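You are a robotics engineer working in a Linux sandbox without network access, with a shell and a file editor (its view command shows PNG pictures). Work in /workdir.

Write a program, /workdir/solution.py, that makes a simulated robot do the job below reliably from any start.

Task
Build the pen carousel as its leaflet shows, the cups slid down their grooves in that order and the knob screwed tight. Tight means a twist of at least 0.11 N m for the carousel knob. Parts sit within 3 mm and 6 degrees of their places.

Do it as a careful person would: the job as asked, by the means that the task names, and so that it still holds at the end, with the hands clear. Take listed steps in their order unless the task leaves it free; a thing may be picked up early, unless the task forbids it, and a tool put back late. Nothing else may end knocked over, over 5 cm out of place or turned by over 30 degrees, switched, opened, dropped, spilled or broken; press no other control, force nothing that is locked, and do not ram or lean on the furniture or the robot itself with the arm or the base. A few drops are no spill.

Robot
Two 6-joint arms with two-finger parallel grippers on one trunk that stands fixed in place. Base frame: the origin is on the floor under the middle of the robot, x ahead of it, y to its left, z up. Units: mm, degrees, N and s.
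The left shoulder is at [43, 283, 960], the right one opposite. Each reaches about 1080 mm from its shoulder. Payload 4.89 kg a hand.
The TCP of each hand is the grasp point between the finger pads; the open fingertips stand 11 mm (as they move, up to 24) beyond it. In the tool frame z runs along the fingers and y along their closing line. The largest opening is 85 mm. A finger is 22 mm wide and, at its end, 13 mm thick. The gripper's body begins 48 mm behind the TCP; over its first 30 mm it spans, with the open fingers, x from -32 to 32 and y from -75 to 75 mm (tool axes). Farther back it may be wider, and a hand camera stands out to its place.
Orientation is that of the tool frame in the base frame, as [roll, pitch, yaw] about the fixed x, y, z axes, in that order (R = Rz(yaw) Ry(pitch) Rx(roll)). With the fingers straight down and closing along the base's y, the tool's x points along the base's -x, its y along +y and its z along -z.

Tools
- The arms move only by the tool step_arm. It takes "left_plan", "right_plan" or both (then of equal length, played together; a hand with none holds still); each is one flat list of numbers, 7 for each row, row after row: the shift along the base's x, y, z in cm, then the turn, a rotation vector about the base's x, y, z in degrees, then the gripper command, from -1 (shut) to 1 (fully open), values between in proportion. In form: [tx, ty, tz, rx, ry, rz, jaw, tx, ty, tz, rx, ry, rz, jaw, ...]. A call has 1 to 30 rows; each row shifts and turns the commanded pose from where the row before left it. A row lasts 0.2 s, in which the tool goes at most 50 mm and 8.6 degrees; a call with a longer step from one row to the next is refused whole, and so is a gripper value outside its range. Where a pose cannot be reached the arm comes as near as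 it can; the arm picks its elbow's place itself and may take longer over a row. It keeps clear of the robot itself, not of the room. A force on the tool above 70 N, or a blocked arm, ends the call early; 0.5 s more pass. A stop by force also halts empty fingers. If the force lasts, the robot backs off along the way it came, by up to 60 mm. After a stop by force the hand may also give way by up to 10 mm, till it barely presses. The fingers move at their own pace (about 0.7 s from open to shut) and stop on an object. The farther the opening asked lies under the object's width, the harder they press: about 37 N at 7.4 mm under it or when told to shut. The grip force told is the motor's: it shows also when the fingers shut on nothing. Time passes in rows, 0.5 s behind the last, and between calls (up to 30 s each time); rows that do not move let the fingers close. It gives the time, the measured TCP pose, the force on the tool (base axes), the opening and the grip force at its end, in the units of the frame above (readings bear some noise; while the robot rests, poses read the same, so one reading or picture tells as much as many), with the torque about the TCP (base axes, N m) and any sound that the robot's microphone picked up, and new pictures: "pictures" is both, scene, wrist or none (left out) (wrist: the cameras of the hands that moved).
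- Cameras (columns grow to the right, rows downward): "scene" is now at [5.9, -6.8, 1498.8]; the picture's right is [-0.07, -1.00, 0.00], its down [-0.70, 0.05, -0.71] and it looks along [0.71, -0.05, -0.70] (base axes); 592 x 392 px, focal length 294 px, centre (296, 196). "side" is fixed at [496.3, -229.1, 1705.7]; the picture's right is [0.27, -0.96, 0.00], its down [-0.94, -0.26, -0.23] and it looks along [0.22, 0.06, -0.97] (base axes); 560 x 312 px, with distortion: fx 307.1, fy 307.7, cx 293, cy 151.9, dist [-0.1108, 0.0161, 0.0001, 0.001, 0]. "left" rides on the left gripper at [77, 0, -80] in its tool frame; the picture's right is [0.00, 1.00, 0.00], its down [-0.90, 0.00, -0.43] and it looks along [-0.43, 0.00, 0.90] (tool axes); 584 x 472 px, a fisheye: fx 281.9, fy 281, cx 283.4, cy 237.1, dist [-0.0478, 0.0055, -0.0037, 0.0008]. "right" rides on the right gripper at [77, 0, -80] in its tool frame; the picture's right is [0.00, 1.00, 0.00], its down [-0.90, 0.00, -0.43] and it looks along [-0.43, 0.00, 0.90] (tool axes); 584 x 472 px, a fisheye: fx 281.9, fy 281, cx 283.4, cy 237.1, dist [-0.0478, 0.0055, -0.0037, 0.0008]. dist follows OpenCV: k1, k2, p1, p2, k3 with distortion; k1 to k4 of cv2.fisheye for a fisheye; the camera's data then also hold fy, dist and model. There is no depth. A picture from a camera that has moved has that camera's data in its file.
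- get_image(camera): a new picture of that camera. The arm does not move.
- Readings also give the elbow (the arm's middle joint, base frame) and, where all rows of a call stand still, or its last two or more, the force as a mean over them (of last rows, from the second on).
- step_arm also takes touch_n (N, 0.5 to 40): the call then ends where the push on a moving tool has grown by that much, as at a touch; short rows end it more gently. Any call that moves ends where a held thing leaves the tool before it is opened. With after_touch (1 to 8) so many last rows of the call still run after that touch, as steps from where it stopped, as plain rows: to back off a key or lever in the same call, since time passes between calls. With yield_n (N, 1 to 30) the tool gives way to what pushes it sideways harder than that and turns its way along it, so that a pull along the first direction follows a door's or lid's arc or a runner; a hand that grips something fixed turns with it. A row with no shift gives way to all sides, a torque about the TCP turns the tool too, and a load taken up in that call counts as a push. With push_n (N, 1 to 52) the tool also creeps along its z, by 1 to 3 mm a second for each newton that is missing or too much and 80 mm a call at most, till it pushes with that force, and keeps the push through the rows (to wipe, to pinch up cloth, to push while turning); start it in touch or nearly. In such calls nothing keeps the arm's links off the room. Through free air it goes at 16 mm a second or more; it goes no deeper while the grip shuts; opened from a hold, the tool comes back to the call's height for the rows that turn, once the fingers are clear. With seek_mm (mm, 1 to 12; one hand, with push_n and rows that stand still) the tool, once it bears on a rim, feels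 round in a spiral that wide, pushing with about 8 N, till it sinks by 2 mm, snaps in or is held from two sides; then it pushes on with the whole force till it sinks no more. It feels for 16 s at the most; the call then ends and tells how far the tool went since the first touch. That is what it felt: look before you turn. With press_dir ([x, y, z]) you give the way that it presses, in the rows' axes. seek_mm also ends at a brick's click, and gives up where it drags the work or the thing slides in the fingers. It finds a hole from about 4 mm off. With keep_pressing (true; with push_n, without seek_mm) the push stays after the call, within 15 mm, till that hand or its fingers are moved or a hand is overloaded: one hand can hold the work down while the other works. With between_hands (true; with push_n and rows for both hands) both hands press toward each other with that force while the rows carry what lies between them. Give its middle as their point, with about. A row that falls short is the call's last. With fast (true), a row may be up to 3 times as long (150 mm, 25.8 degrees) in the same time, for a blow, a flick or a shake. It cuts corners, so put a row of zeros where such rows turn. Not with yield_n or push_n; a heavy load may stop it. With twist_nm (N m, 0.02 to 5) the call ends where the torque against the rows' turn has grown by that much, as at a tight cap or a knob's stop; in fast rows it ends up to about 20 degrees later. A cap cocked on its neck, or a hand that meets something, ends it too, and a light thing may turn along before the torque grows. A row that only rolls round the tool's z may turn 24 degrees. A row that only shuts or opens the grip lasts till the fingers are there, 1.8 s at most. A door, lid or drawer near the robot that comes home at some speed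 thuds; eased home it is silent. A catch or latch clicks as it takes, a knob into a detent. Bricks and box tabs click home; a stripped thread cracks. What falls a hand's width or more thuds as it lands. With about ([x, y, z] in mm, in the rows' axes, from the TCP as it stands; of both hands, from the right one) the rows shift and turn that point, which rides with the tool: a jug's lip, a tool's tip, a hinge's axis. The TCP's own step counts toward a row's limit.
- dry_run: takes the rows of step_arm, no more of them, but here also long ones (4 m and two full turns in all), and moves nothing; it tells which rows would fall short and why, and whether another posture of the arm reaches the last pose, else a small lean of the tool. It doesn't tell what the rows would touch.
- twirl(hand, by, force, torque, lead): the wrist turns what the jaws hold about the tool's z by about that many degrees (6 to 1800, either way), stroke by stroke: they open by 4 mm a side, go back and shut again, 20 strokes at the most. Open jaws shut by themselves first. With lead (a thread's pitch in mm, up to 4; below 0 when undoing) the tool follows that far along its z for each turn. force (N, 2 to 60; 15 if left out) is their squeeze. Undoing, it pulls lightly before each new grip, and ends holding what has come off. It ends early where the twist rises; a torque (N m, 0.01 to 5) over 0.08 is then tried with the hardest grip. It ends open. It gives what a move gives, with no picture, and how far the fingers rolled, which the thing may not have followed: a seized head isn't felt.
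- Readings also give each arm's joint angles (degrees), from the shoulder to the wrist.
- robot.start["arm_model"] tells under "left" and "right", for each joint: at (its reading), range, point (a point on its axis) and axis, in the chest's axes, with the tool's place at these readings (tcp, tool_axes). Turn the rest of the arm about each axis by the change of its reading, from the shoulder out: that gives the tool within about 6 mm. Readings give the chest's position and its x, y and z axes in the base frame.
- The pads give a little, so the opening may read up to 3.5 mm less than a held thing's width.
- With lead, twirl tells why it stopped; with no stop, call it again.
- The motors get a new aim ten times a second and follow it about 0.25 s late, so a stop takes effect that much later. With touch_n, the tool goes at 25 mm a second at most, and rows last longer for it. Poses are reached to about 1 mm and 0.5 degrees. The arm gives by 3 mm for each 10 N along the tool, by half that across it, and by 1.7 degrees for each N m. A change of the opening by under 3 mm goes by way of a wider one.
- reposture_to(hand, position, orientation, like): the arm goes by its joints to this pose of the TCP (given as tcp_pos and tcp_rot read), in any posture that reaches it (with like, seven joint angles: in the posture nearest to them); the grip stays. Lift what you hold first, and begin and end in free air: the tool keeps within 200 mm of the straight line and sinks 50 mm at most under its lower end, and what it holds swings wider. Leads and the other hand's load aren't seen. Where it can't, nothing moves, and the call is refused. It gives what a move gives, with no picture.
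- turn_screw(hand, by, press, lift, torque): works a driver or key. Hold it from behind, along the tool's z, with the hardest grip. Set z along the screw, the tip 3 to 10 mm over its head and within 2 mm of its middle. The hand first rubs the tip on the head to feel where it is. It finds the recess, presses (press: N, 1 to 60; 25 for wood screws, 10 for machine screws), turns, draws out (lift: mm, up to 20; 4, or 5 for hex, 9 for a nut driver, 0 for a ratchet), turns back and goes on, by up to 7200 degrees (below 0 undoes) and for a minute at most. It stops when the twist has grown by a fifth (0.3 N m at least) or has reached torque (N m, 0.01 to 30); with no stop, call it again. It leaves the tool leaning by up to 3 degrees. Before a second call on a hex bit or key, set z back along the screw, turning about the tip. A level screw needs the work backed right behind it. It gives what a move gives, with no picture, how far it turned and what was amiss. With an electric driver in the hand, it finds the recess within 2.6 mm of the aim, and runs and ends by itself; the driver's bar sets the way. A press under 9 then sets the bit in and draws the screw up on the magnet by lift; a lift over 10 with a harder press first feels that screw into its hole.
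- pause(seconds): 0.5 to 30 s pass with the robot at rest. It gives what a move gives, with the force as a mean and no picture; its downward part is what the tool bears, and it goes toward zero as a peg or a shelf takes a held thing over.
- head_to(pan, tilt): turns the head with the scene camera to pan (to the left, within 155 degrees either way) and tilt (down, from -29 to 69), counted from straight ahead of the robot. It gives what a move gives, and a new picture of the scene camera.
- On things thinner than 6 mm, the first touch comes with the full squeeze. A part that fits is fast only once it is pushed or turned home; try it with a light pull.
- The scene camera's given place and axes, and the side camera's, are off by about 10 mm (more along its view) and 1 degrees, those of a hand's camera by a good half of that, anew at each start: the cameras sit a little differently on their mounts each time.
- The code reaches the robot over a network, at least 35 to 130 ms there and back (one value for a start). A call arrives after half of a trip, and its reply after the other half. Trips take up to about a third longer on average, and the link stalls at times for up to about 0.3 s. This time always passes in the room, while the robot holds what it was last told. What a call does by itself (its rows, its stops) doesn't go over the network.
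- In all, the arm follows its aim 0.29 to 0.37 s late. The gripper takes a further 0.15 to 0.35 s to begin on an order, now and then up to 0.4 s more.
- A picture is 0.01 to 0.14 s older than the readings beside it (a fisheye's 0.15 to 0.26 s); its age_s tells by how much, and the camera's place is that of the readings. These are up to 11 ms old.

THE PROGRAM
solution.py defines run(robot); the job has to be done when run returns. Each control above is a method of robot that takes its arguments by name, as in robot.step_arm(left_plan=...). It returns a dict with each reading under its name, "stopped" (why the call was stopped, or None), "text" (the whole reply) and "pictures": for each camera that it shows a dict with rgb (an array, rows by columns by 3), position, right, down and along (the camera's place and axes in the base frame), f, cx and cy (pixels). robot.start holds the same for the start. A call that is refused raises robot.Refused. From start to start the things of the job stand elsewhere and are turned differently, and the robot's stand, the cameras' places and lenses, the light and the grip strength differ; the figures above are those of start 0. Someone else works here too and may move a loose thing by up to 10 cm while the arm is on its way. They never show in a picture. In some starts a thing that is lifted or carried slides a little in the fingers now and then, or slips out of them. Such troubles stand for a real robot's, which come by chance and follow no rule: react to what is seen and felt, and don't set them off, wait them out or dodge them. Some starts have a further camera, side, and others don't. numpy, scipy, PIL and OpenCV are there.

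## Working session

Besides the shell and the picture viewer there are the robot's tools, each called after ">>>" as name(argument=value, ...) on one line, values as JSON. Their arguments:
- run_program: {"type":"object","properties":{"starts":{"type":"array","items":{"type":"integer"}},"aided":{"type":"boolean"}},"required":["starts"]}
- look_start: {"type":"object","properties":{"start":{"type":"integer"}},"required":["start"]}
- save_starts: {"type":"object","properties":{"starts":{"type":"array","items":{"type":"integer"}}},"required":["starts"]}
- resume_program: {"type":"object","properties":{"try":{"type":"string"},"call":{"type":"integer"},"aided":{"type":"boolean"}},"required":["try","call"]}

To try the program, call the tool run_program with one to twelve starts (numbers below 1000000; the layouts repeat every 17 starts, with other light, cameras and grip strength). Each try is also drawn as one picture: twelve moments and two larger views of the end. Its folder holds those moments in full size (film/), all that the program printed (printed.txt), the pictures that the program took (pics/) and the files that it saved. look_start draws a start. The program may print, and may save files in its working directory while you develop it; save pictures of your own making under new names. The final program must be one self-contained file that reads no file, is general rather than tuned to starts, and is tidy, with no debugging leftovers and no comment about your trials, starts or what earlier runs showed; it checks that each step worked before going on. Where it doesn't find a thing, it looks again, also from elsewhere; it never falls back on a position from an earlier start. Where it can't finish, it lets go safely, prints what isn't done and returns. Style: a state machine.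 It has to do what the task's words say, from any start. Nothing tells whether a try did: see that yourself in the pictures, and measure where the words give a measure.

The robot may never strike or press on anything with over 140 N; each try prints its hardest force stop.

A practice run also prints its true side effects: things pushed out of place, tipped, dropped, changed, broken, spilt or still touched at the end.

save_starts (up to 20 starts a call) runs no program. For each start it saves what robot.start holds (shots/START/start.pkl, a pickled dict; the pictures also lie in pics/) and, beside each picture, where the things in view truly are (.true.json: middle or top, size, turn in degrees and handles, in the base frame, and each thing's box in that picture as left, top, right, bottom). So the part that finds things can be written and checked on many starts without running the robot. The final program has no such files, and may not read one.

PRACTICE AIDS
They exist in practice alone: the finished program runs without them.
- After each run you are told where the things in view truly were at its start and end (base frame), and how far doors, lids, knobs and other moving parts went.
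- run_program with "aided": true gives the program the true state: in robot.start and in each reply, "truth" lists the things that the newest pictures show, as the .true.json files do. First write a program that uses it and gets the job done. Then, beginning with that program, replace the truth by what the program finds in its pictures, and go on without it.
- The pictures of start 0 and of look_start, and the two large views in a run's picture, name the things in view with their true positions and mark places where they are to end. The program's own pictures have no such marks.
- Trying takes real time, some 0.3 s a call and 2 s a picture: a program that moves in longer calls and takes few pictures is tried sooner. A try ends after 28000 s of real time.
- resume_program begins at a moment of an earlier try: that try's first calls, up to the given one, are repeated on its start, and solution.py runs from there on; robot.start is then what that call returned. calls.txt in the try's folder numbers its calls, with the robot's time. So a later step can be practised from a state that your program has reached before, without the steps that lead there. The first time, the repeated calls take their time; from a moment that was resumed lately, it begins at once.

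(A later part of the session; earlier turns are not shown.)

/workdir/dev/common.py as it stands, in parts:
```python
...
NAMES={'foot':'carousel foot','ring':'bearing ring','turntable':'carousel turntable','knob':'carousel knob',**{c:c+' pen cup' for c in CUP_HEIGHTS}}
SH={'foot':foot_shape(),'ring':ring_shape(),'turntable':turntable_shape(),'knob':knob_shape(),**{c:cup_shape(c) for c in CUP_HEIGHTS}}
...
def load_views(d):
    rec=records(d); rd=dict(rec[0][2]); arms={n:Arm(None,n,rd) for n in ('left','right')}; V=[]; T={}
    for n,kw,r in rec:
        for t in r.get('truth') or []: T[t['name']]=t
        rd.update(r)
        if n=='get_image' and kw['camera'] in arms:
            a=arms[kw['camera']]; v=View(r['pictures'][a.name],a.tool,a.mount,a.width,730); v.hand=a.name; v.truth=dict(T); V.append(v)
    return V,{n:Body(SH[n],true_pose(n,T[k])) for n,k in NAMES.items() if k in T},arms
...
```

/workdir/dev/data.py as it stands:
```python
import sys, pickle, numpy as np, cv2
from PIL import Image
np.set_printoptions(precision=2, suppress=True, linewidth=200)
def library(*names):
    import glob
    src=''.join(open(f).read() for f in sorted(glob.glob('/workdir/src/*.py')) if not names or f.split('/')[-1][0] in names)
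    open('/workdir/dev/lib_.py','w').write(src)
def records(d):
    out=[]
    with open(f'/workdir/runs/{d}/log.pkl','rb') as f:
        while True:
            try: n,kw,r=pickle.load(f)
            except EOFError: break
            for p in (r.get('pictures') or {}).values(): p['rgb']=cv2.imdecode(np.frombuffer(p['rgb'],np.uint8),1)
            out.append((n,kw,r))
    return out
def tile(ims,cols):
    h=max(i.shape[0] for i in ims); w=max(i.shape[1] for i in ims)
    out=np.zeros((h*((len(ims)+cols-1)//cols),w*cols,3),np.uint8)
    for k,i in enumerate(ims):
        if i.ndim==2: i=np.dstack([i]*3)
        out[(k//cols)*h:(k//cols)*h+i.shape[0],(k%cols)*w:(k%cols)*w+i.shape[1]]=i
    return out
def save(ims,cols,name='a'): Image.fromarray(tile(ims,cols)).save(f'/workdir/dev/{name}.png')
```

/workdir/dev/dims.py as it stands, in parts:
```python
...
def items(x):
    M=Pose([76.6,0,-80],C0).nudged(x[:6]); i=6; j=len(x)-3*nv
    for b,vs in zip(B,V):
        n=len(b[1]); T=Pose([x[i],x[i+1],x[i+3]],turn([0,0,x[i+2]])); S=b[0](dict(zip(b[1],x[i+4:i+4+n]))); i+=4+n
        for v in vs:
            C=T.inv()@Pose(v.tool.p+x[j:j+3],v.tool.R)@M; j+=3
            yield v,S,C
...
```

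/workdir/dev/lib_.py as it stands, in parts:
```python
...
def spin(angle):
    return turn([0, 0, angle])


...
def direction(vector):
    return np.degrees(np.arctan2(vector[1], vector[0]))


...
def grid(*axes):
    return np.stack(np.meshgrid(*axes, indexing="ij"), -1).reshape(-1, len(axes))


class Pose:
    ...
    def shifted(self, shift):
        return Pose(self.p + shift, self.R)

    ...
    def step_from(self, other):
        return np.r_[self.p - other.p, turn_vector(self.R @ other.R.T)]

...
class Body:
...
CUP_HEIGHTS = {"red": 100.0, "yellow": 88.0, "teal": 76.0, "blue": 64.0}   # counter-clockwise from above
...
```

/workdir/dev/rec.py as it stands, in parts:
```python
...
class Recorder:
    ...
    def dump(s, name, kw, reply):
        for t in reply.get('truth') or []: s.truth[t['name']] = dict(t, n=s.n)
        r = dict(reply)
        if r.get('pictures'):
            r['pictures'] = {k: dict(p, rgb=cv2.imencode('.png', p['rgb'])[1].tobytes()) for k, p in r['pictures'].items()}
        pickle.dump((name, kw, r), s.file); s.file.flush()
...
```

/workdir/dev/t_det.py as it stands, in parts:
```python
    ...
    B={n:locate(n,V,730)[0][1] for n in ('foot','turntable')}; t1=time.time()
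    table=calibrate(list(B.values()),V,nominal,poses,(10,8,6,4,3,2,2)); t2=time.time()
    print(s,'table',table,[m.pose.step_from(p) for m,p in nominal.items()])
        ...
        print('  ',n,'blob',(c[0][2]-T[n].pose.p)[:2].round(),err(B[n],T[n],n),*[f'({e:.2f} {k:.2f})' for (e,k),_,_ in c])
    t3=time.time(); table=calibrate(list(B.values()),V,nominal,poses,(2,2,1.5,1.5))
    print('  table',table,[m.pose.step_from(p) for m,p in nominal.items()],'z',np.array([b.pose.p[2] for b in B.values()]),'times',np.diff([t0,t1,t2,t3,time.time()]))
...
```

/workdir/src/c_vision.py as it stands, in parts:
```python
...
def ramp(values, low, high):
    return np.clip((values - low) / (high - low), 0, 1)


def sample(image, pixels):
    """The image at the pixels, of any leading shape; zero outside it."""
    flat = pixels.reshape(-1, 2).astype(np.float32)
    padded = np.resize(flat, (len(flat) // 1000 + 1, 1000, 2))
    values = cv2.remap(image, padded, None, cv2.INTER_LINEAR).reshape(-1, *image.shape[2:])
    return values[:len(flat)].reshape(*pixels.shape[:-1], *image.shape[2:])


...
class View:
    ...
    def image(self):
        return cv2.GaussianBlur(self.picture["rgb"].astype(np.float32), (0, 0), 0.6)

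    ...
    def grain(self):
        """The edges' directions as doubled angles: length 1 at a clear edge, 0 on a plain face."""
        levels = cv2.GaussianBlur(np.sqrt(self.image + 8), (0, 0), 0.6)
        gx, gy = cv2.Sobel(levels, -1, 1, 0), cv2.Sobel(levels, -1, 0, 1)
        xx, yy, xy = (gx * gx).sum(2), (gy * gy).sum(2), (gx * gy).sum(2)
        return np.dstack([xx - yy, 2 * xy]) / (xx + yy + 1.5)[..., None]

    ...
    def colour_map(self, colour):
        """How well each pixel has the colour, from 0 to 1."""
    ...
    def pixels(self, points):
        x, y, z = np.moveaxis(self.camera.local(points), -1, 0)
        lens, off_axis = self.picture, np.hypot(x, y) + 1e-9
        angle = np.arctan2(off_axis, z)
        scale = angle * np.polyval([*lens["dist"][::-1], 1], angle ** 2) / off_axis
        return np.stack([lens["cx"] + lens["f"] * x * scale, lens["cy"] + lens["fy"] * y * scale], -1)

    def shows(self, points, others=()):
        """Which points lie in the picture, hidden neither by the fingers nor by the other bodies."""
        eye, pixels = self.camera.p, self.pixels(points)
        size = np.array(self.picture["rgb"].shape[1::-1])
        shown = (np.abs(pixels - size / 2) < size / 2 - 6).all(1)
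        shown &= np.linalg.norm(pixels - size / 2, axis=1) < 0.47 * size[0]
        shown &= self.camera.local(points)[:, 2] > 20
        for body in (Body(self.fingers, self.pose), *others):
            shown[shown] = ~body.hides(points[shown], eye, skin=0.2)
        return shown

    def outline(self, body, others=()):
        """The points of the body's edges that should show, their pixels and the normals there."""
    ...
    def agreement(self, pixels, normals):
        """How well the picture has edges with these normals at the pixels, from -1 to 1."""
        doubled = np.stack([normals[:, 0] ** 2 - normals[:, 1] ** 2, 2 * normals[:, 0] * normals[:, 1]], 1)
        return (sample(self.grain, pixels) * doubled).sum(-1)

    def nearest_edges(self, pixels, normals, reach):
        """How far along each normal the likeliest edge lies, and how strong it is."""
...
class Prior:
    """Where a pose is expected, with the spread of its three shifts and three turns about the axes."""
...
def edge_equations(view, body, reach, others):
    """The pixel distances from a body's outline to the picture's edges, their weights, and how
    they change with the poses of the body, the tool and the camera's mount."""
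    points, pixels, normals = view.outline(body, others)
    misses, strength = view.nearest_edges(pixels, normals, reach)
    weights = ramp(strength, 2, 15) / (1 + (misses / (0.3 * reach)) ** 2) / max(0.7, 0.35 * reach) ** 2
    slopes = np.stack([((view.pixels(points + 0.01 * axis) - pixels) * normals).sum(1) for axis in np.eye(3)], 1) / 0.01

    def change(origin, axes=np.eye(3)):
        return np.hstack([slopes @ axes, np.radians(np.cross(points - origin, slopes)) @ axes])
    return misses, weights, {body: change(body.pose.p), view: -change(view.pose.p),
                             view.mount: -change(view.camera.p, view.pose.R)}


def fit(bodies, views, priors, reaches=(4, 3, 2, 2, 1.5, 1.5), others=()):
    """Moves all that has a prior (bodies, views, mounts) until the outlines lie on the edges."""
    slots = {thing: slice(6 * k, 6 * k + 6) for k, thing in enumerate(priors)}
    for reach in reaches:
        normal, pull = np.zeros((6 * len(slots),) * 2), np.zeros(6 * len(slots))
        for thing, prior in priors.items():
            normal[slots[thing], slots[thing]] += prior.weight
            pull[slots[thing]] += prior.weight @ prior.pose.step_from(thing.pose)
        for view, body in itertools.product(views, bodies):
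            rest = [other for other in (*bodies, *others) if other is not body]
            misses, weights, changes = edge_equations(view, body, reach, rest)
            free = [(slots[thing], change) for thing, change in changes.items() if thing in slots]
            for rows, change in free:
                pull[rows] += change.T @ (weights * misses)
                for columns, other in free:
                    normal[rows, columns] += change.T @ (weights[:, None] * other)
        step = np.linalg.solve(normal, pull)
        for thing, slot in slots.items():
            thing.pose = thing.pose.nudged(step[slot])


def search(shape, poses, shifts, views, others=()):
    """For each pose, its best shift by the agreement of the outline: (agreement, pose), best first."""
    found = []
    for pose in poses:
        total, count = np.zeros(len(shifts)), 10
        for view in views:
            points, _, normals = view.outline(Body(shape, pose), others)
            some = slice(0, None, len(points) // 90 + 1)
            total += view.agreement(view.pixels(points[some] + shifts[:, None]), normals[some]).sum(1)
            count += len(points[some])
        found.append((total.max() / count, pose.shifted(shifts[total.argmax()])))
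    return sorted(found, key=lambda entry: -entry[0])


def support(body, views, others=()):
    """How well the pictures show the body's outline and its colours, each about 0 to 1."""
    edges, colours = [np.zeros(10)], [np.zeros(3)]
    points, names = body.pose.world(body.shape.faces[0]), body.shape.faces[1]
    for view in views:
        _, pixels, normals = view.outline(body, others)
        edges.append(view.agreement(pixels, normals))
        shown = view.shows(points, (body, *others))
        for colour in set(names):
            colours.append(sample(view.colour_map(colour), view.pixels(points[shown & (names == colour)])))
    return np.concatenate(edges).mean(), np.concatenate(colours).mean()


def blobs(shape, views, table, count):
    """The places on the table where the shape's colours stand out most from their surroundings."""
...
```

```bash
cd /workdir && python - <<'E'
p='/workdir/src/c_vision.py'; s=open(p).read()
s=s.replace('''    misses, strength = view.nearest_edges(pixels, normals, reach)
    weights = ramp(strength, 2, 15) / (1 + (misses / (0.3 * reach)) ** 2) / max(0.7, 0.35 * reach) ** 2
''','''    slide, trust = np.zeros(2), 1.0
    if reach > 3 and len(points):
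        slides = grid(*[np.arange(-reach, reach + 1)] * 2)
        scores = view.agreement(pixels[::3] + slides[:, None], normals[::3]).mean(1)
        slide, trust, reach = slides[scores.argmax()], ramp(scores.max(), 0.2, 0.5), 3
    misses, strength = view.nearest_edges(pixels + slide, normals, reach)
    weights = trust * ramp(strength, 2, 15) / (1 + (misses / (0.4 * reach)) ** 2) / (0.45 * reach) ** 2
    misses += normals @ slide
''')
s=s.replace('''    they change with the poses of the body, the tool and the camera's mount."""''','''    they change with the poses of the body, the tool and the camera's mount. With a long reach,
    the outline first slides as a whole to where it suits the picture best."""''')
s=s.replace('reaches=(4, 3, 2, 2, 1.5, 1.5)','reaches=(3, 3, 2, 2, 1.5, 1.5)')
open(p,'w').write(s)
E
cd dev && sed -i 's/(10,8,6,4,3,2,2)/(14,8,4,3,2)/; s/poses,(2,2,1.5,1.5)/poses,(5,3,2,2,1.5,1.5)/' t_det.py && export OMP_NUM_THREADS=1 OPENBLAS_NUM_THREADS=1; python -c "import common"; (python t_det.py 4 15 5 6 7 > o1.txt &  python t_det.py 8 9 10 11 13 > o2.txt; wait); cat o1.txt o2.txt | sed 's/array//g; s/  */ /g'
```

```text
4 table 731.4602580291663 [([-1.52, -3.17, 2.58, -0.21, 0.54, 0.02]), ([ 4.33, 1.52, -5.1 , 0.47, -0.09, 0.32])]
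 foot blob [ 2. -3.] [-0.47 -0.36 1.87 0. ] (0.81 0.90) (0.06 0.33) (0.03 0.50)
 ring blob [-1. -2.] [ 0.11 -0.37 0.2 0. ] (0.80 0.80) (0.51 0.64) (0.17 0.80)
 turntable blob [-4. 8.] [-0.66 0.33 0.89 -0.27] (0.73 0.74) (0.07 0.56) (0.06 0.52)
 knob blob [-5. 2.] [ 0.3 0.02 -0.28 0. ] (0.87 0.86) (0.40 0.36) (0.14 0.25)
 red blob [-0. 3.] [-0.67 -0.52 1.56 0.45] (0.85 0.88) (0.24 0.09) (0.10 0.11)
 yellow blob [0. 5.] [-0.45 -0.81 1.67 0.07] (0.86 0.88) (0.08 0.20) (0.04 0.13)
 teal blob [-7. -4.] [ 0.36 -1.53 0.35 -0.16] (0.83 0.70) (0.24 0.29) (0.21 0.11)
 blue blob [-4. 4.] [ 0.27 -0.67 1.05 -0.45] (0.85 0.72) (0.27 0.05) (0.12 0.06)
 table 730.0787991517641 [([-0.76, -2.27, 3.09, -0.11, 0.48, 0.09]), ([ 7.02, 1.6 , -4.46, 0.45, -0.38, 0.37])] z [730.96 730.39 729.37 728.77 730.53 730.51 729.7 729.77] times [ 5.76 0.83 23.24 3.53]
15 table 736.7200972090296 [([-9.94, 4.35, 3.6 , -0.61, -0.5 , 0.37]), ([-0.67, 1.87, -9.11, 0.26, -0.35, -0.3 ])]
 foot blob [-7. -6.] [-1.13 -1.56 4.18 0. ] (0.81 0.80) (0.01 0.67) (-0.00 0.26)
 ring blob [ 1. -4.] [-0.9 -0.95 3.74 0. ] (0.77 0.87) (0.54 0.74) (0.19 0.93)
 turntable blob [ 2. 11.] [-0.04 0.02 3.75 -0.98] (0.63 0.77) (0.02 0.70) (0.03 0.56)
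 knob blob [-3. -3.] [-1.18 -0.01 3.65 0. ] (0.60 0.66) (0.15 0.40) (0.17 0.33)
 red blob [ 1. -1.] [-2.09 -0.64 5.91 -1.56] (0.80 0.82) (0.29 0.09) (0.05 0.09)
 yellow blob [-2. 1.] [-0.55 -0.34 3.95 -0.52] (0.83 0.90) (0.13 0.22) (0.18 0.07)
 teal blob [0. 2.] [-1.07 -1.28 3.61 0.36] (0.82 0.79) (0.27 0.27) (0.36 0.13)
 blue blob [2. 2.] [-1.18 -0.83 4.22 0.94] (0.75 0.76)
 table 730.8431443650503 [([-9.04, 2.97, 5.35, -0.59, -0.52, -0.02]), ([ 1.69, 4.17, -9.79, 0.42, -0.3 , -0.09])] z [730.99 730.83 729.98 728.96 730.85 731.24 730.87 730.78] times [ 5.08 0.77 17.23 2.2 ]
5 table 730.7003107581775 [([-2.43, -2.91, -2.14, -0.53, 0.29, 0.27]), ([-6.56, -4.68, 3.24, -0.12, 0.72, 0.31])]
 foot blob [ 0. -5.] [ 0.25 -0.51 1.16 0. ] (0.86 0.88) (0.04 0.69) (-0.01 0.37)
 ring blob [2. 2.] [-0.19 0.37 0.15 0. ] (0.84 0.94) (0.50 0.72) (0.23 0.76)
 turntable blob [ 1. 12.] [ 0.1 0.37 0.23 -0.02] (0.75 0.73) (0.08 0.46) (0.05 0.62)
 knob blob [1. 5.] [-1.31 1.37 -0.7 0. ] (0.84 0.96) (0.14 0.39) (0.19 0.26)
 red blob [3. 6.] [ 0.29 -1.21 0.59 -0.06] (0.80 0.84) (0.29 0.13) (0.16 0.04)
 yellow blob [-0. 1.] [-0.05 -1.31 0.78 0.23] (0.81 0.85) (0.14 0.23) (0.04 0.06)
 teal blob [-4. 2.] [ 0.39 -0.99 0.6 -0.28] (0.82 0.76) (0.27 0.36) (0.22 0.09)
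 blue blob [-5. 3.] [-0.4 -0.47 0.63 -0.3 ] (0.86 0.83) (0.16 0.07) (0.12 0.07)
 table 729.9494549526646 [([-2.04, -2.14, -1.91, -0.44, 0.25, 0.33]), ([-4.93, -5.19, 3.66, -0.17, 0.53, 0.27])] z [730.78 729.96 729.46 728.62 729.86 730.23 729.94 729.97] times [ 4.42 0.5 14.93 2.84]
6 table 732.2214568943944 [([ 0.55, -4.68, 0.02, -0.59, 0.24, -1.01]), ([-4.55, -3.33, 13.49, -0.39, -0.09, 0.02])]
 foot blob [-5. -4.] [-0.11 0.45 -1.34 0. ] (0.72 0.76) (0.04 0.56) (0.02 0.56)
 ring blob [-6. 1.] [-2.18 -0.3 0.51 0. ] (0.67 0.78) (0.50 0.64) (0.15 0.91)
 turntable blob [ 0. 11.] [-1.31 1.4 0.23 0.4 ] (0.62 0.78) (0.04 0.54) (-0.02 0.61)
 knob blob [-5. -3.] [-2.58 0.68 -0.52 0. ] (0.71 0.81) (0.48 0.23) (0.07 0.38)
 red blob [3. 2.] [ 1.7 0.02 -0.43 0.22] (0.78 0.87) (0.22 0.17) (0.26 0.11)
 yellow blob [2. 7.] [-0.85 0.43 -0.74 0.56] (0.82 0.90) (0.33 0.12) (0.17 0.21)
 teal blob [-1. 3.] [ 0.92 0.47 -0.92 -0.09] (0.72 0.71) (0.21 0.26) (0.30 0.15)
 blue blob [-7. 3.] [ 0.43 1.26 -1.15 -0.09] (0.75 0.80) (0.12 0.04) (0.07 0.05)
 table 730.5601713309695 [([ 5.58, 1.28, -4.78, -0.12, -0.28, -0.63]), ([-2.4 , -0.86, 11.53, -0.06, -0.37, 0.35])] z [730.9 730.92 729.71 728.86 730.56 731.01 730.39 730.56] times [ 4.93 0.85 20.97 3.54]
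7 table 737.4640667611352 [([ 1.14, 2.44, -3.06, -0.62, -0.33, 0.45]), ([ 0.05, -5.98, -2.67, -0.16, -0.77, 0.55])]
 foot blob [-4. 0.] [0.28 0.74 6.51 0. ] (0.58 0.77) (0.02 0.81) (-0.00 0.57)
 ring blob [-66. 314.] [-68.14 311.55 7.04 0. ] (0.56 0.58) (0.32 0.45) (0.11 0.96)
 turntable blob [ 6. -73.] [ 12.45 -60.32 7.57 28.6 ] (0.08 0.60) (0.10 0.38) (0.07 0.54)
 knob blob [-11. -8.] [-4.13 -4.28 6.7 0. ] (0.29 0.65) (0.51 0.27) (0.19 0.46)
 red blob [-3. 9.] [0.2 1.25 6.81 0.59] (0.43 0.72) (0.23 0.12) (0.10 0.06)
 yellow blob [-1. -2.] [0.53 0.3 6.28 1.34] (0.49 0.79) (0.12 0.14) (0.07 0.08)
 teal blob [-5. 2.] [ 0.55 -0.94 6.91 0.89] (0.37 0.72) (0.15 0.22) (0.31 0.09)
 blue blob [-0. 0.] [-0.79 1.43 6.45 -2.51] (0.44 0.77) (0.12 0.13) (0.17 0.01)
 table 730.2544021455316 [([ 3.12, 3.84, -10.94, -0.53, -0.58, 0.61]), ([ 2.18, -6.9 , -8.86, -0.05, -1.05, 0.24])] z [730.81 746.85 738.91 728.66 730.01 730.36 730.1 730.15] times [ 5.29 0.8 19.78 3.24]
8 table 729.2406703470103 [([ 6.17, -2.7 , 0.1 , -0.61, -0.06, -0.12]), ([ 4.01, -2.56, -4.87, -0.31, -0.29, 0.19])]
 foot blob [-2. 2.] [-0.22 -0.8 -0.29 0. ] (0.80 0.88) (0.03 0.63) (-0.02 0.61)
 ring blob [ 3. -1.] [-0.45 -0.42 -0.99 0. ] (0.89 0.93) (0.47 0.66) (0.13 0.93)
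 turntable blob [ 5. 12.] [ 0.82 0.69 -1.27 0.1 ] (0.73 0.66) (0.08 0.41) (0.04 0.46)
 knob blob [-4. 0.] [-0.45 -0.3 -1.92 0. ] (0.87 0.94) (0.18 0.46) (0.14 0.40)
 red blob [-1. -0.] [-0.3 -1.34 -0.3 0.02] (0.85 0.84) (0.26 0.10) (0.20 0.06)
 yellow blob [0. 1.] [-0.77 -0.15 -0.16 -0.65] (0.87 0.91) (0.17 0.23) (0.15 0.20)
 teal blob [-1. -2.] [ 0.15 -0.61 -0.8 0.54] (0.80 0.76) (0.17 0.29) (0.23 0.09)
 blue blob [-5. 4.] [-0.18 -0.87 -0.9 0.47] (0.82 0.86) (0.21 0.11) (0.26 0.06)
 table 729.5000718853562 [([ 6.94, -2.16, -0.08, -0.51, -0.2 , -0.13]), ([ 4.97, -2.67, -6.11, -0.32, -0.32, 0.18])] z [730.22 729.44 729.24 728.3 729.94 730.15 729.44 729.56] times [ 5.59 0.84 23.75 3.18]
9 table 731.3735520367104 [([ 2.12, -1.1 , 0.59, 1.04, -0.1 , -0.3 ]), ([ 0.97, 0.1 , -2.53, 0.18, -0.63, 0.22])]
 foot blob [-2. -1.] [-0.2 0.07 1.65 0. ] (0.83 0.90) (0.05 0.75) (0.01 0.19)
 ring blob [2. 3.] [-0.52 0. 0.06 0. ] (0.86 0.96) (0.51 0.64) (0.17 0.81)
 turntable blob [ 3. 11.] [0.42 1.27 0.93 0.04] (0.70 0.78) (0.06 0.57) (0.04 0.56)
 knob blob [1. 3.] [ 0.02 0.77 -0.46 0. ] (0.86 0.92) (0.13 0.55) (0.15 0.34)
 red blob [-1. 0.] [ 0.6 0.27 1.15 -0.38] (0.85 0.90) (0.20 0.11) (0.21 0.05)
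 yellow blob [-7. 6.] [-0.57 -0.58 1.24 0.62] (0.79 0.88) (0.18 0.22) (0.19 0.20)
 teal blob [-7. 1.] [-1.14 -0.49 0.7 -0.19] (0.83 0.80) (0.21 0.32) (0.11 0.05)
 blue blob [-8. -4.] [ 0.02 -0.77 0.82 -0.56] (0.85 0.79) (0.11 0.13) (0.14 0.07)
 table 730.1904551258134 [([ 1.98, -0.52, 0.55, 1.11, -0.01, -0.29]), ([ 2.09, -0.13, -3.11, 0.15, -0.65, 0.21])] z [730.84 730.42 729.32 728.45 730.44 730.39 729.99 729.84] times [ 5.19 0.78 19.94 2.43]
10 table 730.1225890542069 [([-3.24, -0.47, -5.96, -0.01, -0.3 , 0.05]), ([-7.28, 2.27, 2.92, 0.59, -0.07, 0.16])]
 foot blob [ 1. -3.] [ 0.85 -0.7 0.41 0. ] (0.80 0.87) (0.12 0.58) (0.04 0.44)
 ring blob [2. 4.] [-0.28 0.34 -0.37 0. ] (0.83 0.94) (0.49 0.67) (0.21 0.91)
 turntable blob [1. 4.] [ 0.3 -0.02 -0.21 -0.01] (0.70 0.71) (0.11 0.58) (0.10 0.53)
 knob blob [-1. 0.] [-0.16 1.07 -0.99 0. ] (0.65 0.67) (0.11 0.67) (0.14 0.49)
 red blob [-2. 2.] [ 0.37 -0.93 0.09 0.36] (0.83 0.86) (0.25 0.11) (0.11 0.16)
 yellow blob [0. 3.] [-0.58 0.02 0.68 -0.39] (0.86 0.89) (0.25 0.07) (0.08 0.22)
 teal blob [0. 4.] [-0.1 -0.52 0.5 0.51] (0.85 0.79) (0.28 0.34) (0.25 0.12)
 blue blob [-4. 2.] [-0.69 -0.7 0.14 -0.14] (0.85 0.81) (0.25 0.06) (0.12 0.11)
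 table 729.9976343037047 [([-2.37, 0.23, -6.22, 0.08, -0.39, 0.08]), ([-4.75, 2.18, 3.24, 0.59, -0.42, 0.15])] z [730.46 729.94 729.26 728.35 730.05 730.32 730.28 729.95] times [ 4.9 0.72 15.86 2.97]
11 table 731.8823245793825 [([-2.19, -1.96, 12.81, -0.07, -0.16, 0.13]), ([-2.28, 0.75, -4.11, 0.62, 0.08, 0.22])]
 foot blob [4. 5.] [-0.39 -0.23 2.14 0. ] (0.80 0.93) (0.02 0.73) (0.02 0.27)
 ring blob [-6. -6.] [-0.08 -1.03 0.97 0. ] (0.73 0.75) (0.51 0.58) (0.15 0.88)
 turntable blob [6. 8.] [-0.09 0.26 1.29 -0.45] (0.71 0.70) (0.09 0.54) (0.06 0.55)
 knob blob [-8. -1.] [-0.47 0.9 0.12 0. ] (0.88 0.92) (0.15 0.39) (0.18 0.25)
 red blob [0. 1.] [ 0.51 -0.29 1.83 -0.48] (0.87 0.86) (0.24 0.08) (0.21 0.07)
 yellow blob [-2. 2.] [ 0.47 -1.4 1.74 -0.05] (0.84 0.89) (0.17 0.17) (0.12 0.16)
 teal blob [-2. 4.] [-0.03 -0.89 1.49 0.62] (0.83 0.79) (0.23 0.28) (0.33 0.10)
 blue blob [ 8. -3.] [-0.75 -1.21 1.75 -0.07] (0.84 0.79) (0.22 0.08) (0.13 0.08)
 table 730.4680104828873 [([-1.76, -1.8 , 13.69, -0.09, -0.19, 0.17]), ([-0.36, 1.24, -3.53, 0.61, -0.09, 0.29])] z [730.97 730.52 729.4 728.96 730.58 730.72 730.13 730.41] times [ 4.39 0.55 21.55 3.32]
13 table 730.6518600821605 [([ 2. , 0.71, -12.37, 0.17, -0.59, -0.09]), ([-0.09, -3.07, -5.25, -0.27, -0.29, -0.22])]
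 foot blob [ 2. -2.] [ 0.3 -0.58 1.19 0. ] (0.84 0.89) (-0.02 0.31) (-0.05 0.44)
 ring blob [ 2. -1.] [ 0.29 -0.08 -0.12 0. ] (0.85 0.89) (0.52 0.72) (0.23 0.91)
 turntable blob [-1. 9.] [ 0.53 0.56 0. -0.62] (0.73 0.75) (0.08 0.60) (0.06 0.58)
 knob blob [ 0. -4.] [-0.07 0.81 -0.86 0. ] (0.88 0.91) (0.12 0.30) (0.08 0.46)
 red blob [3. 2.] [-0.17 -1.12 0.92 -0.35] (0.88 0.87) (0.24 0.14) (0.23 0.12)
 yellow blob [ 4. -1.] [-0.59 -1.13 0.96 0.25] (0.86 0.87) (0.11 0.23) (0.18 0.10)
 teal blob [ 2. -3.] [-0.39 -1.07 0.58 -0.48] (0.72 0.72) (0.28 0.28) (0.04 0.04)
 blue blob [-9. -1.] [ 0.14 -0.99 0.67 -1.32] (0.80 0.76) (0.24 0.06) (0.16 0.06)
 table 730.2813760012348 [([ 2.26, 1.45, -12.43, 0.25, -0.62, -0.04]), ([ 0.21, -3.4 , -5.66, -0.28, -0.26, -0.28])] z [731.02 730. 729.67 728.68 730.61 730.61 730.14 730.42] times [ 5.22 0.82 19.19 3.1 ]
```

```bash
cd /workdir && python - <<'E'
p='/workdir/src/c_vision.py'; s=open(p).read()
a=s.index('def search('); b=s.index('def support(')
s=s[:a]+'''def search(shape, poses, shifts, views, others=(), each_alone=False):
    """For each pose, its best shift by the agreement of the outline: (agreement, pose), best first.
    Views that are not calibrated yet each choose a shift alone."""
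    found = []
    for pose in poses:
        sums, count = [], 10
        for view in views:
            points, pixels, normals = view.outline(Body(shape, pose), others)
            some = slice(0, None, len(points) // 70 + 1)
            moved = pixels[some] + np.tensordot(shifts, view.pixel_slopes(points[some]), 1)
            sums.append(view.agreement(moved, normals[some]).sum(1))
            count += len(points[some])
        if each_alone:
            score, shift = np.max(sums, 1).sum(), np.median(shifts[np.argmax(sums, 1)], 0)
        else:
            score, shift = np.sum(sums, 0).max(), shifts[np.sum(sums, 0).argmax()]
        found.append((score / count, pose.shifted(shift)))
    return sorted(found, key=lambda entry: -entry[0])


'''+s[b:]
s=s.replace('''    def shows(self, points''','''    def pixel_slopes(self, points):
        """How the points' pixels change per millimetre along x, y and z."""
        return (self.pixels(points + 0.1 * np.eye(3)[:, None]) - self.pixels(points)) / 0.1

    def shows(self, points''')
s=s.replace('''np.stack([((view.pixels(points + 0.01 * axis) - pixels) * normals).sum(1) for axis in np.eye(3)], 1) / 0.01''','''(view.pixel_slopes(points) * normals).sum(-1).T''')
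s=s.replace('''        return (sample(self.grain, pixels) * doubled).sum(-1)''','''        grain = sample(self.grain, pixels)
        return grain[..., 0] * doubled[:, 0] + grain[..., 1] * doubled[:, 1]''')
s=s.replace('''    flat = pixels.reshape(-1, 2).astype(np.float32)
    padded = np.resize(flat, (len(flat) // 1000 + 1, 1000, 2))
    values = cv2.remap(image, padded, None, cv2.INTER_LINEAR).reshape(-1, *image.shape[2:])
    return values[:len(flat)].reshape(*pixels.shape[:-1], *image.shape[2:])''','''    shape = (*pixels.shape[:-1], *image.shape[2:])
    if not pixels.size:
        return np.zeros(shape, np.float32)
    rows = pixels.reshape(len(pixels), -1, 2).astype(np.float32)
    return cv2.remap(image, rows, None, cv2.INTER_LINEAR).reshape(shape)''')
s=s.replace('''        lens, off_axis = self.picture, np.hypot(x, y) + 1e-9''','''        lens, off_axis = self.picture, np.sqrt(x * x + y * y) + 1e-9''')
open(p,'w').write(s)
E
cat > dev/t_det.py <<'E'
from common import *
import time
SHIFTS=grid(np.arange(-14,15,2.),np.arange(-14,15,2.),[0])
def yaws(n): return range(0,90,10) if n in CUP_HEIGHTS or n=='turntable' else [0]
def locate(n,V,places,table,others=()):
    out=[]
    for p in places:
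        b=Body(SH[n],search(SH[n],[Pose([*p[:2],table],spin(a)) for a in yaws(n)],SHIFTS,V,others)[0][1])
        fit([b],V,{b:Prior(b.pose,(20,20,.4,.1,.1,20))},(3,2,1.5),others=others)
        out.append((support(b,V,others),b,p))
        if out[-1][0][0]>.7 and out[-1][0][1]>.5: break
    return sorted(out,key=lambda o:-o[0][0]*o[0][1])
def calibrate(B,V,nominal,poses,reaches,table):
    pr={b:Prior(b.pose,(20,20,10,.1,.1,20)) for b in B}
    pr.update({v:Prior(poses[v],(.3,.3,.3,.03,.03,.03)) for v in V}); pr.update({m:Prior(p,(6,6,9,.8,.8,.8)) for m,p in nominal.items()})
    fit(B,V,pr,reaches); return np.median([b.pose.p[2] for b in B])
def err(b,t,n):
    y=direction(b.pose.R[:,0])-direction(t.pose.R[:,0])
    return np.r_[b.pose.p-t.pose.p,(y+45)%90-45 if len(yaws(n))>1 else 0]
def main():
  for s in map(int,sys.argv[1:]):
    ALL,T,arms=load_views(f'015_start{s}'); V=ALL[:5]+ALL[13:18]; t0=time.time()
    nominal={a.mount:a.mount.pose for a in arms.values()}; poses={v:v.pose for v in V}
    P={n:blobs(SH[n],V,730,3) for n in NAMES}; t1=time.time()
    B={}
    for n in ('foot','turntable',*CUP_HEIGHTS):
        sc,p=search(SH[n],[Pose(p,spin(a)) for p in P[n][:2] for a in yaws(n)],SHIFTS*1.4,V,each_alone=True)[0]; B[n]=Body(SH[n],p)
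    print(s,'first',np.array([np.abs(err(B[n],T[n],n)).max() for n in B]))
    table=calibrate(list(B.values()),V,nominal,poses,(16,10,6,4,3,2),730); t2=time.time()
    m1=[m.pose for m in nominal]; E=[];S=[]
    for n in NAMES:
        c=locate(n,V,P[n],table,[b for k,b in B.items() if k!=n]); B[n]=c[0][1]; E.append(err(B[n],T[n],n)); S.append(c[0][0])
    t3=time.time(); table=calibrate(list(B.values()),V,nominal,poses,(4,3,2,1.5,1.5),table)
    print('  maxerr',np.abs(E).max(0),'support',np.array(S)[:,0],'table',round(table,2),'mount change',np.abs([m.pose.step_from(p) for m,p in zip(nominal,m1)]).max(0),'times',np.diff([t0,t1,t2,t3,time.time()]).round())
    pickle.dump({n:a.mount.pose for n,a in arms.items()},open(f'mount{s}.pkl','wb'))
if __name__=='__main__': main()
E
cd dev && export OMP_NUM_THREADS=1 OPENBLAS_NUM_THREADS=1; python -c "import common"; (python t_det.py 4 15 5 6 7 > o1.txt &  python t_det.py 8 9 10 11 13 > o2.txt; wait); cat o1.txt o2.txt | sed 's/array//g; s/  */ /g'; python -m cProfile -s tottime t_det.py 4 | head -24 | tail -17 | cut -c1-150
```

```text
4 first [1.6 5. 2.4 3. 5. 3. ]
 maxerr [1.3 2.49 1.1 0.55] support [0.81 0.85 0.73 0.87 0.88 0.86 0.85 0.86] table 730.12 mount change [0.05 0.05 0.51 0.01 0.03 0.01] times [5. 7. 5. 3.]
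15 first [ 8.4 39.4 9.17 6.4 5.12 7.07]
 maxerr [33.08 51.95 1.19 24.32] support [0.81 0.89 0.04 0.85 0.88 0.87 0.87 0.87] table 730.65 mount change [0.46 0.22 0.73 0.02 0.02 0.02] times [3. 5. 6. 2.]
5 first [1.2 2.2 5.69 5.11 5. 3. ]
 maxerr [1.57 2.36 1.02 0.58] support [0.85 0.86 0.75 0.83 0.87 0.85 0.86 0.87] table 729.91 mount change [0.3 0.22 0.9 0.01 0.06 0.05] times [4. 6. 4. 2.]
6 first [ 4.4 35. 5.19 3.22 1.6 1.32]
 maxerr [39.27 15.36 1.09 34.54] support [0.77 0.87 0.09 0.87 0.88 0.88 0.83 0.81] table 730.46 mount change [0.91 0.11 0.95 0.02 0.06 0.02] times [4. 6. 6. 2.]
7 first [ 5.4 53.4 10.18 8.27 9.15 3.17]
 maxerr [276.49 210.2 0.78 37. ] support [0.85 0.85 0.14 0.81 0.86 0.87 0.85 0.86] table 730.15 mount change [2.07 0.37 0.69 0.09 0.33 0.04] times [4. 6. 5. 2.]
8 first [2.2 2.6 1.26 1. 3.92 2. ]
 maxerr [0.97 2.13 1.39 0.93] support [0.82 0.89 0.73 0.88 0.87 0.88 0.82 0.82] table 729.57 mount change [0.06 0.11 0.18 0.01 0.03 0.02] times [4. 7. 5. 3.]
9 first [2. 4. 2. 6.62 3.73 4.77]
 maxerr [1.44 1.99 1.15 0.42] support [0.82 0.87 0.7 0.86 0.86 0.83 0.84 0.85] table 730.21 mount change [0.07 0.09 0.5 0.01 0.02 0.01] times [4. 6. 5. 2.]
10 first [4. 4. 4.3 4.75 4.73 8.46]
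 maxerr [1.08 1.92 0.76 0.49] support [0.81 0.87 0.71 0.82 0.88 0.86 0.86 0.86] table 730.04 mount change [0.23 0.2 0.56 0.02 0.06 0.04] times [3. 6. 5. 3.]
11 first [1.6 2.4 2.83 4. 6.94 5.4 ]
 maxerr [1.04 1.71 0.89 0.55] support [0.8 0.81 0.72 0.88 0.88 0.85 0.84 0.86] table 730.36 mount change [0.13 0.08 0.25 0.01 0.03 0.01] times [3. 7. 6. 3.]
13 first [2.8 6.6 6.22 6.37 8.17 8.52]
 maxerr [0.71 2.15 1.23 1.09] support [0.84 0.85 0.73 0.88 0.88 0.87 0.78 0.81] table 730.55 mount change [0.1 0.29 0.5 0.04 0.02 0.02] times [4. 6. 6. 2.]
    15650    2.153    0.000    3.655    0.000 lib_.py:192(hides)
    12660    1.754    0.000    5.310    0.000 lib_.py:402(pixels)
    44130    1.333    0.000    1.347    0.000 lib_.py:69(local)
    73864    1.319    0.000    1.319    0.000 {method 'reduce' of 'numpy.ufunc' objects}
     4824    1.061    0.000    1.061    0.000 {remap}
     2480    0.783    0.000    2.854    0.001 lib_.py:200(outline)
    31300    0.758    0.000    0.904    0.000 lib_.py:186(heights)
    12660    0.653    0.000    0.985    0.000 _polynomial_impl.py:711(polyval)
     2650    0.653    0.000    5.155    0.002 lib_.py:413(shows)
      240    0.529    0.002    3.730    0.016 lib_.py:549(<genexpr>)
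    14799    0.510    0.000    0.542    0.000 shape_base.py:380(stack)
    58716    0.478    0.000    0.679    0.000 numeric.py:1420(normalize_axis_tuple)
       32    0.346    0.011    0.346    0.011 {imdecode}
    29215    0.341    0.000    1.170    0.000 numeric.py:1482(moveaxis)
    23930    0.335    0.000    0.345    0.000 lib_.py:66(world)
     1000    0.332    0.000    0.929    0.001 lib_.py:440(nearest_edges)
     5505    0.318    0.000    0.946    0.000 numeric.py:1556(cross)
```

```bash
cd /workdir/dev && python - <<'E'
from common import *
ims=[]
for s,ks in ((7,(0,1,3)),(15,(0,1,4))):
    ALL,T,arms=load_views(f'015_start{s}')
    ims+=[cv2.resize(ALL[k].picture['rgb'][::-1,::-1],None,fx=.75,fy=.75) for k in ks]
    ims+=[cv2.resize((ALL[k].colour_map('white')*255).astype(np.uint8)[::-1,::-1],None,fx=.75,fy=.75) for k in ks]
save(ims,3)
E
```

```text
(no output)
```

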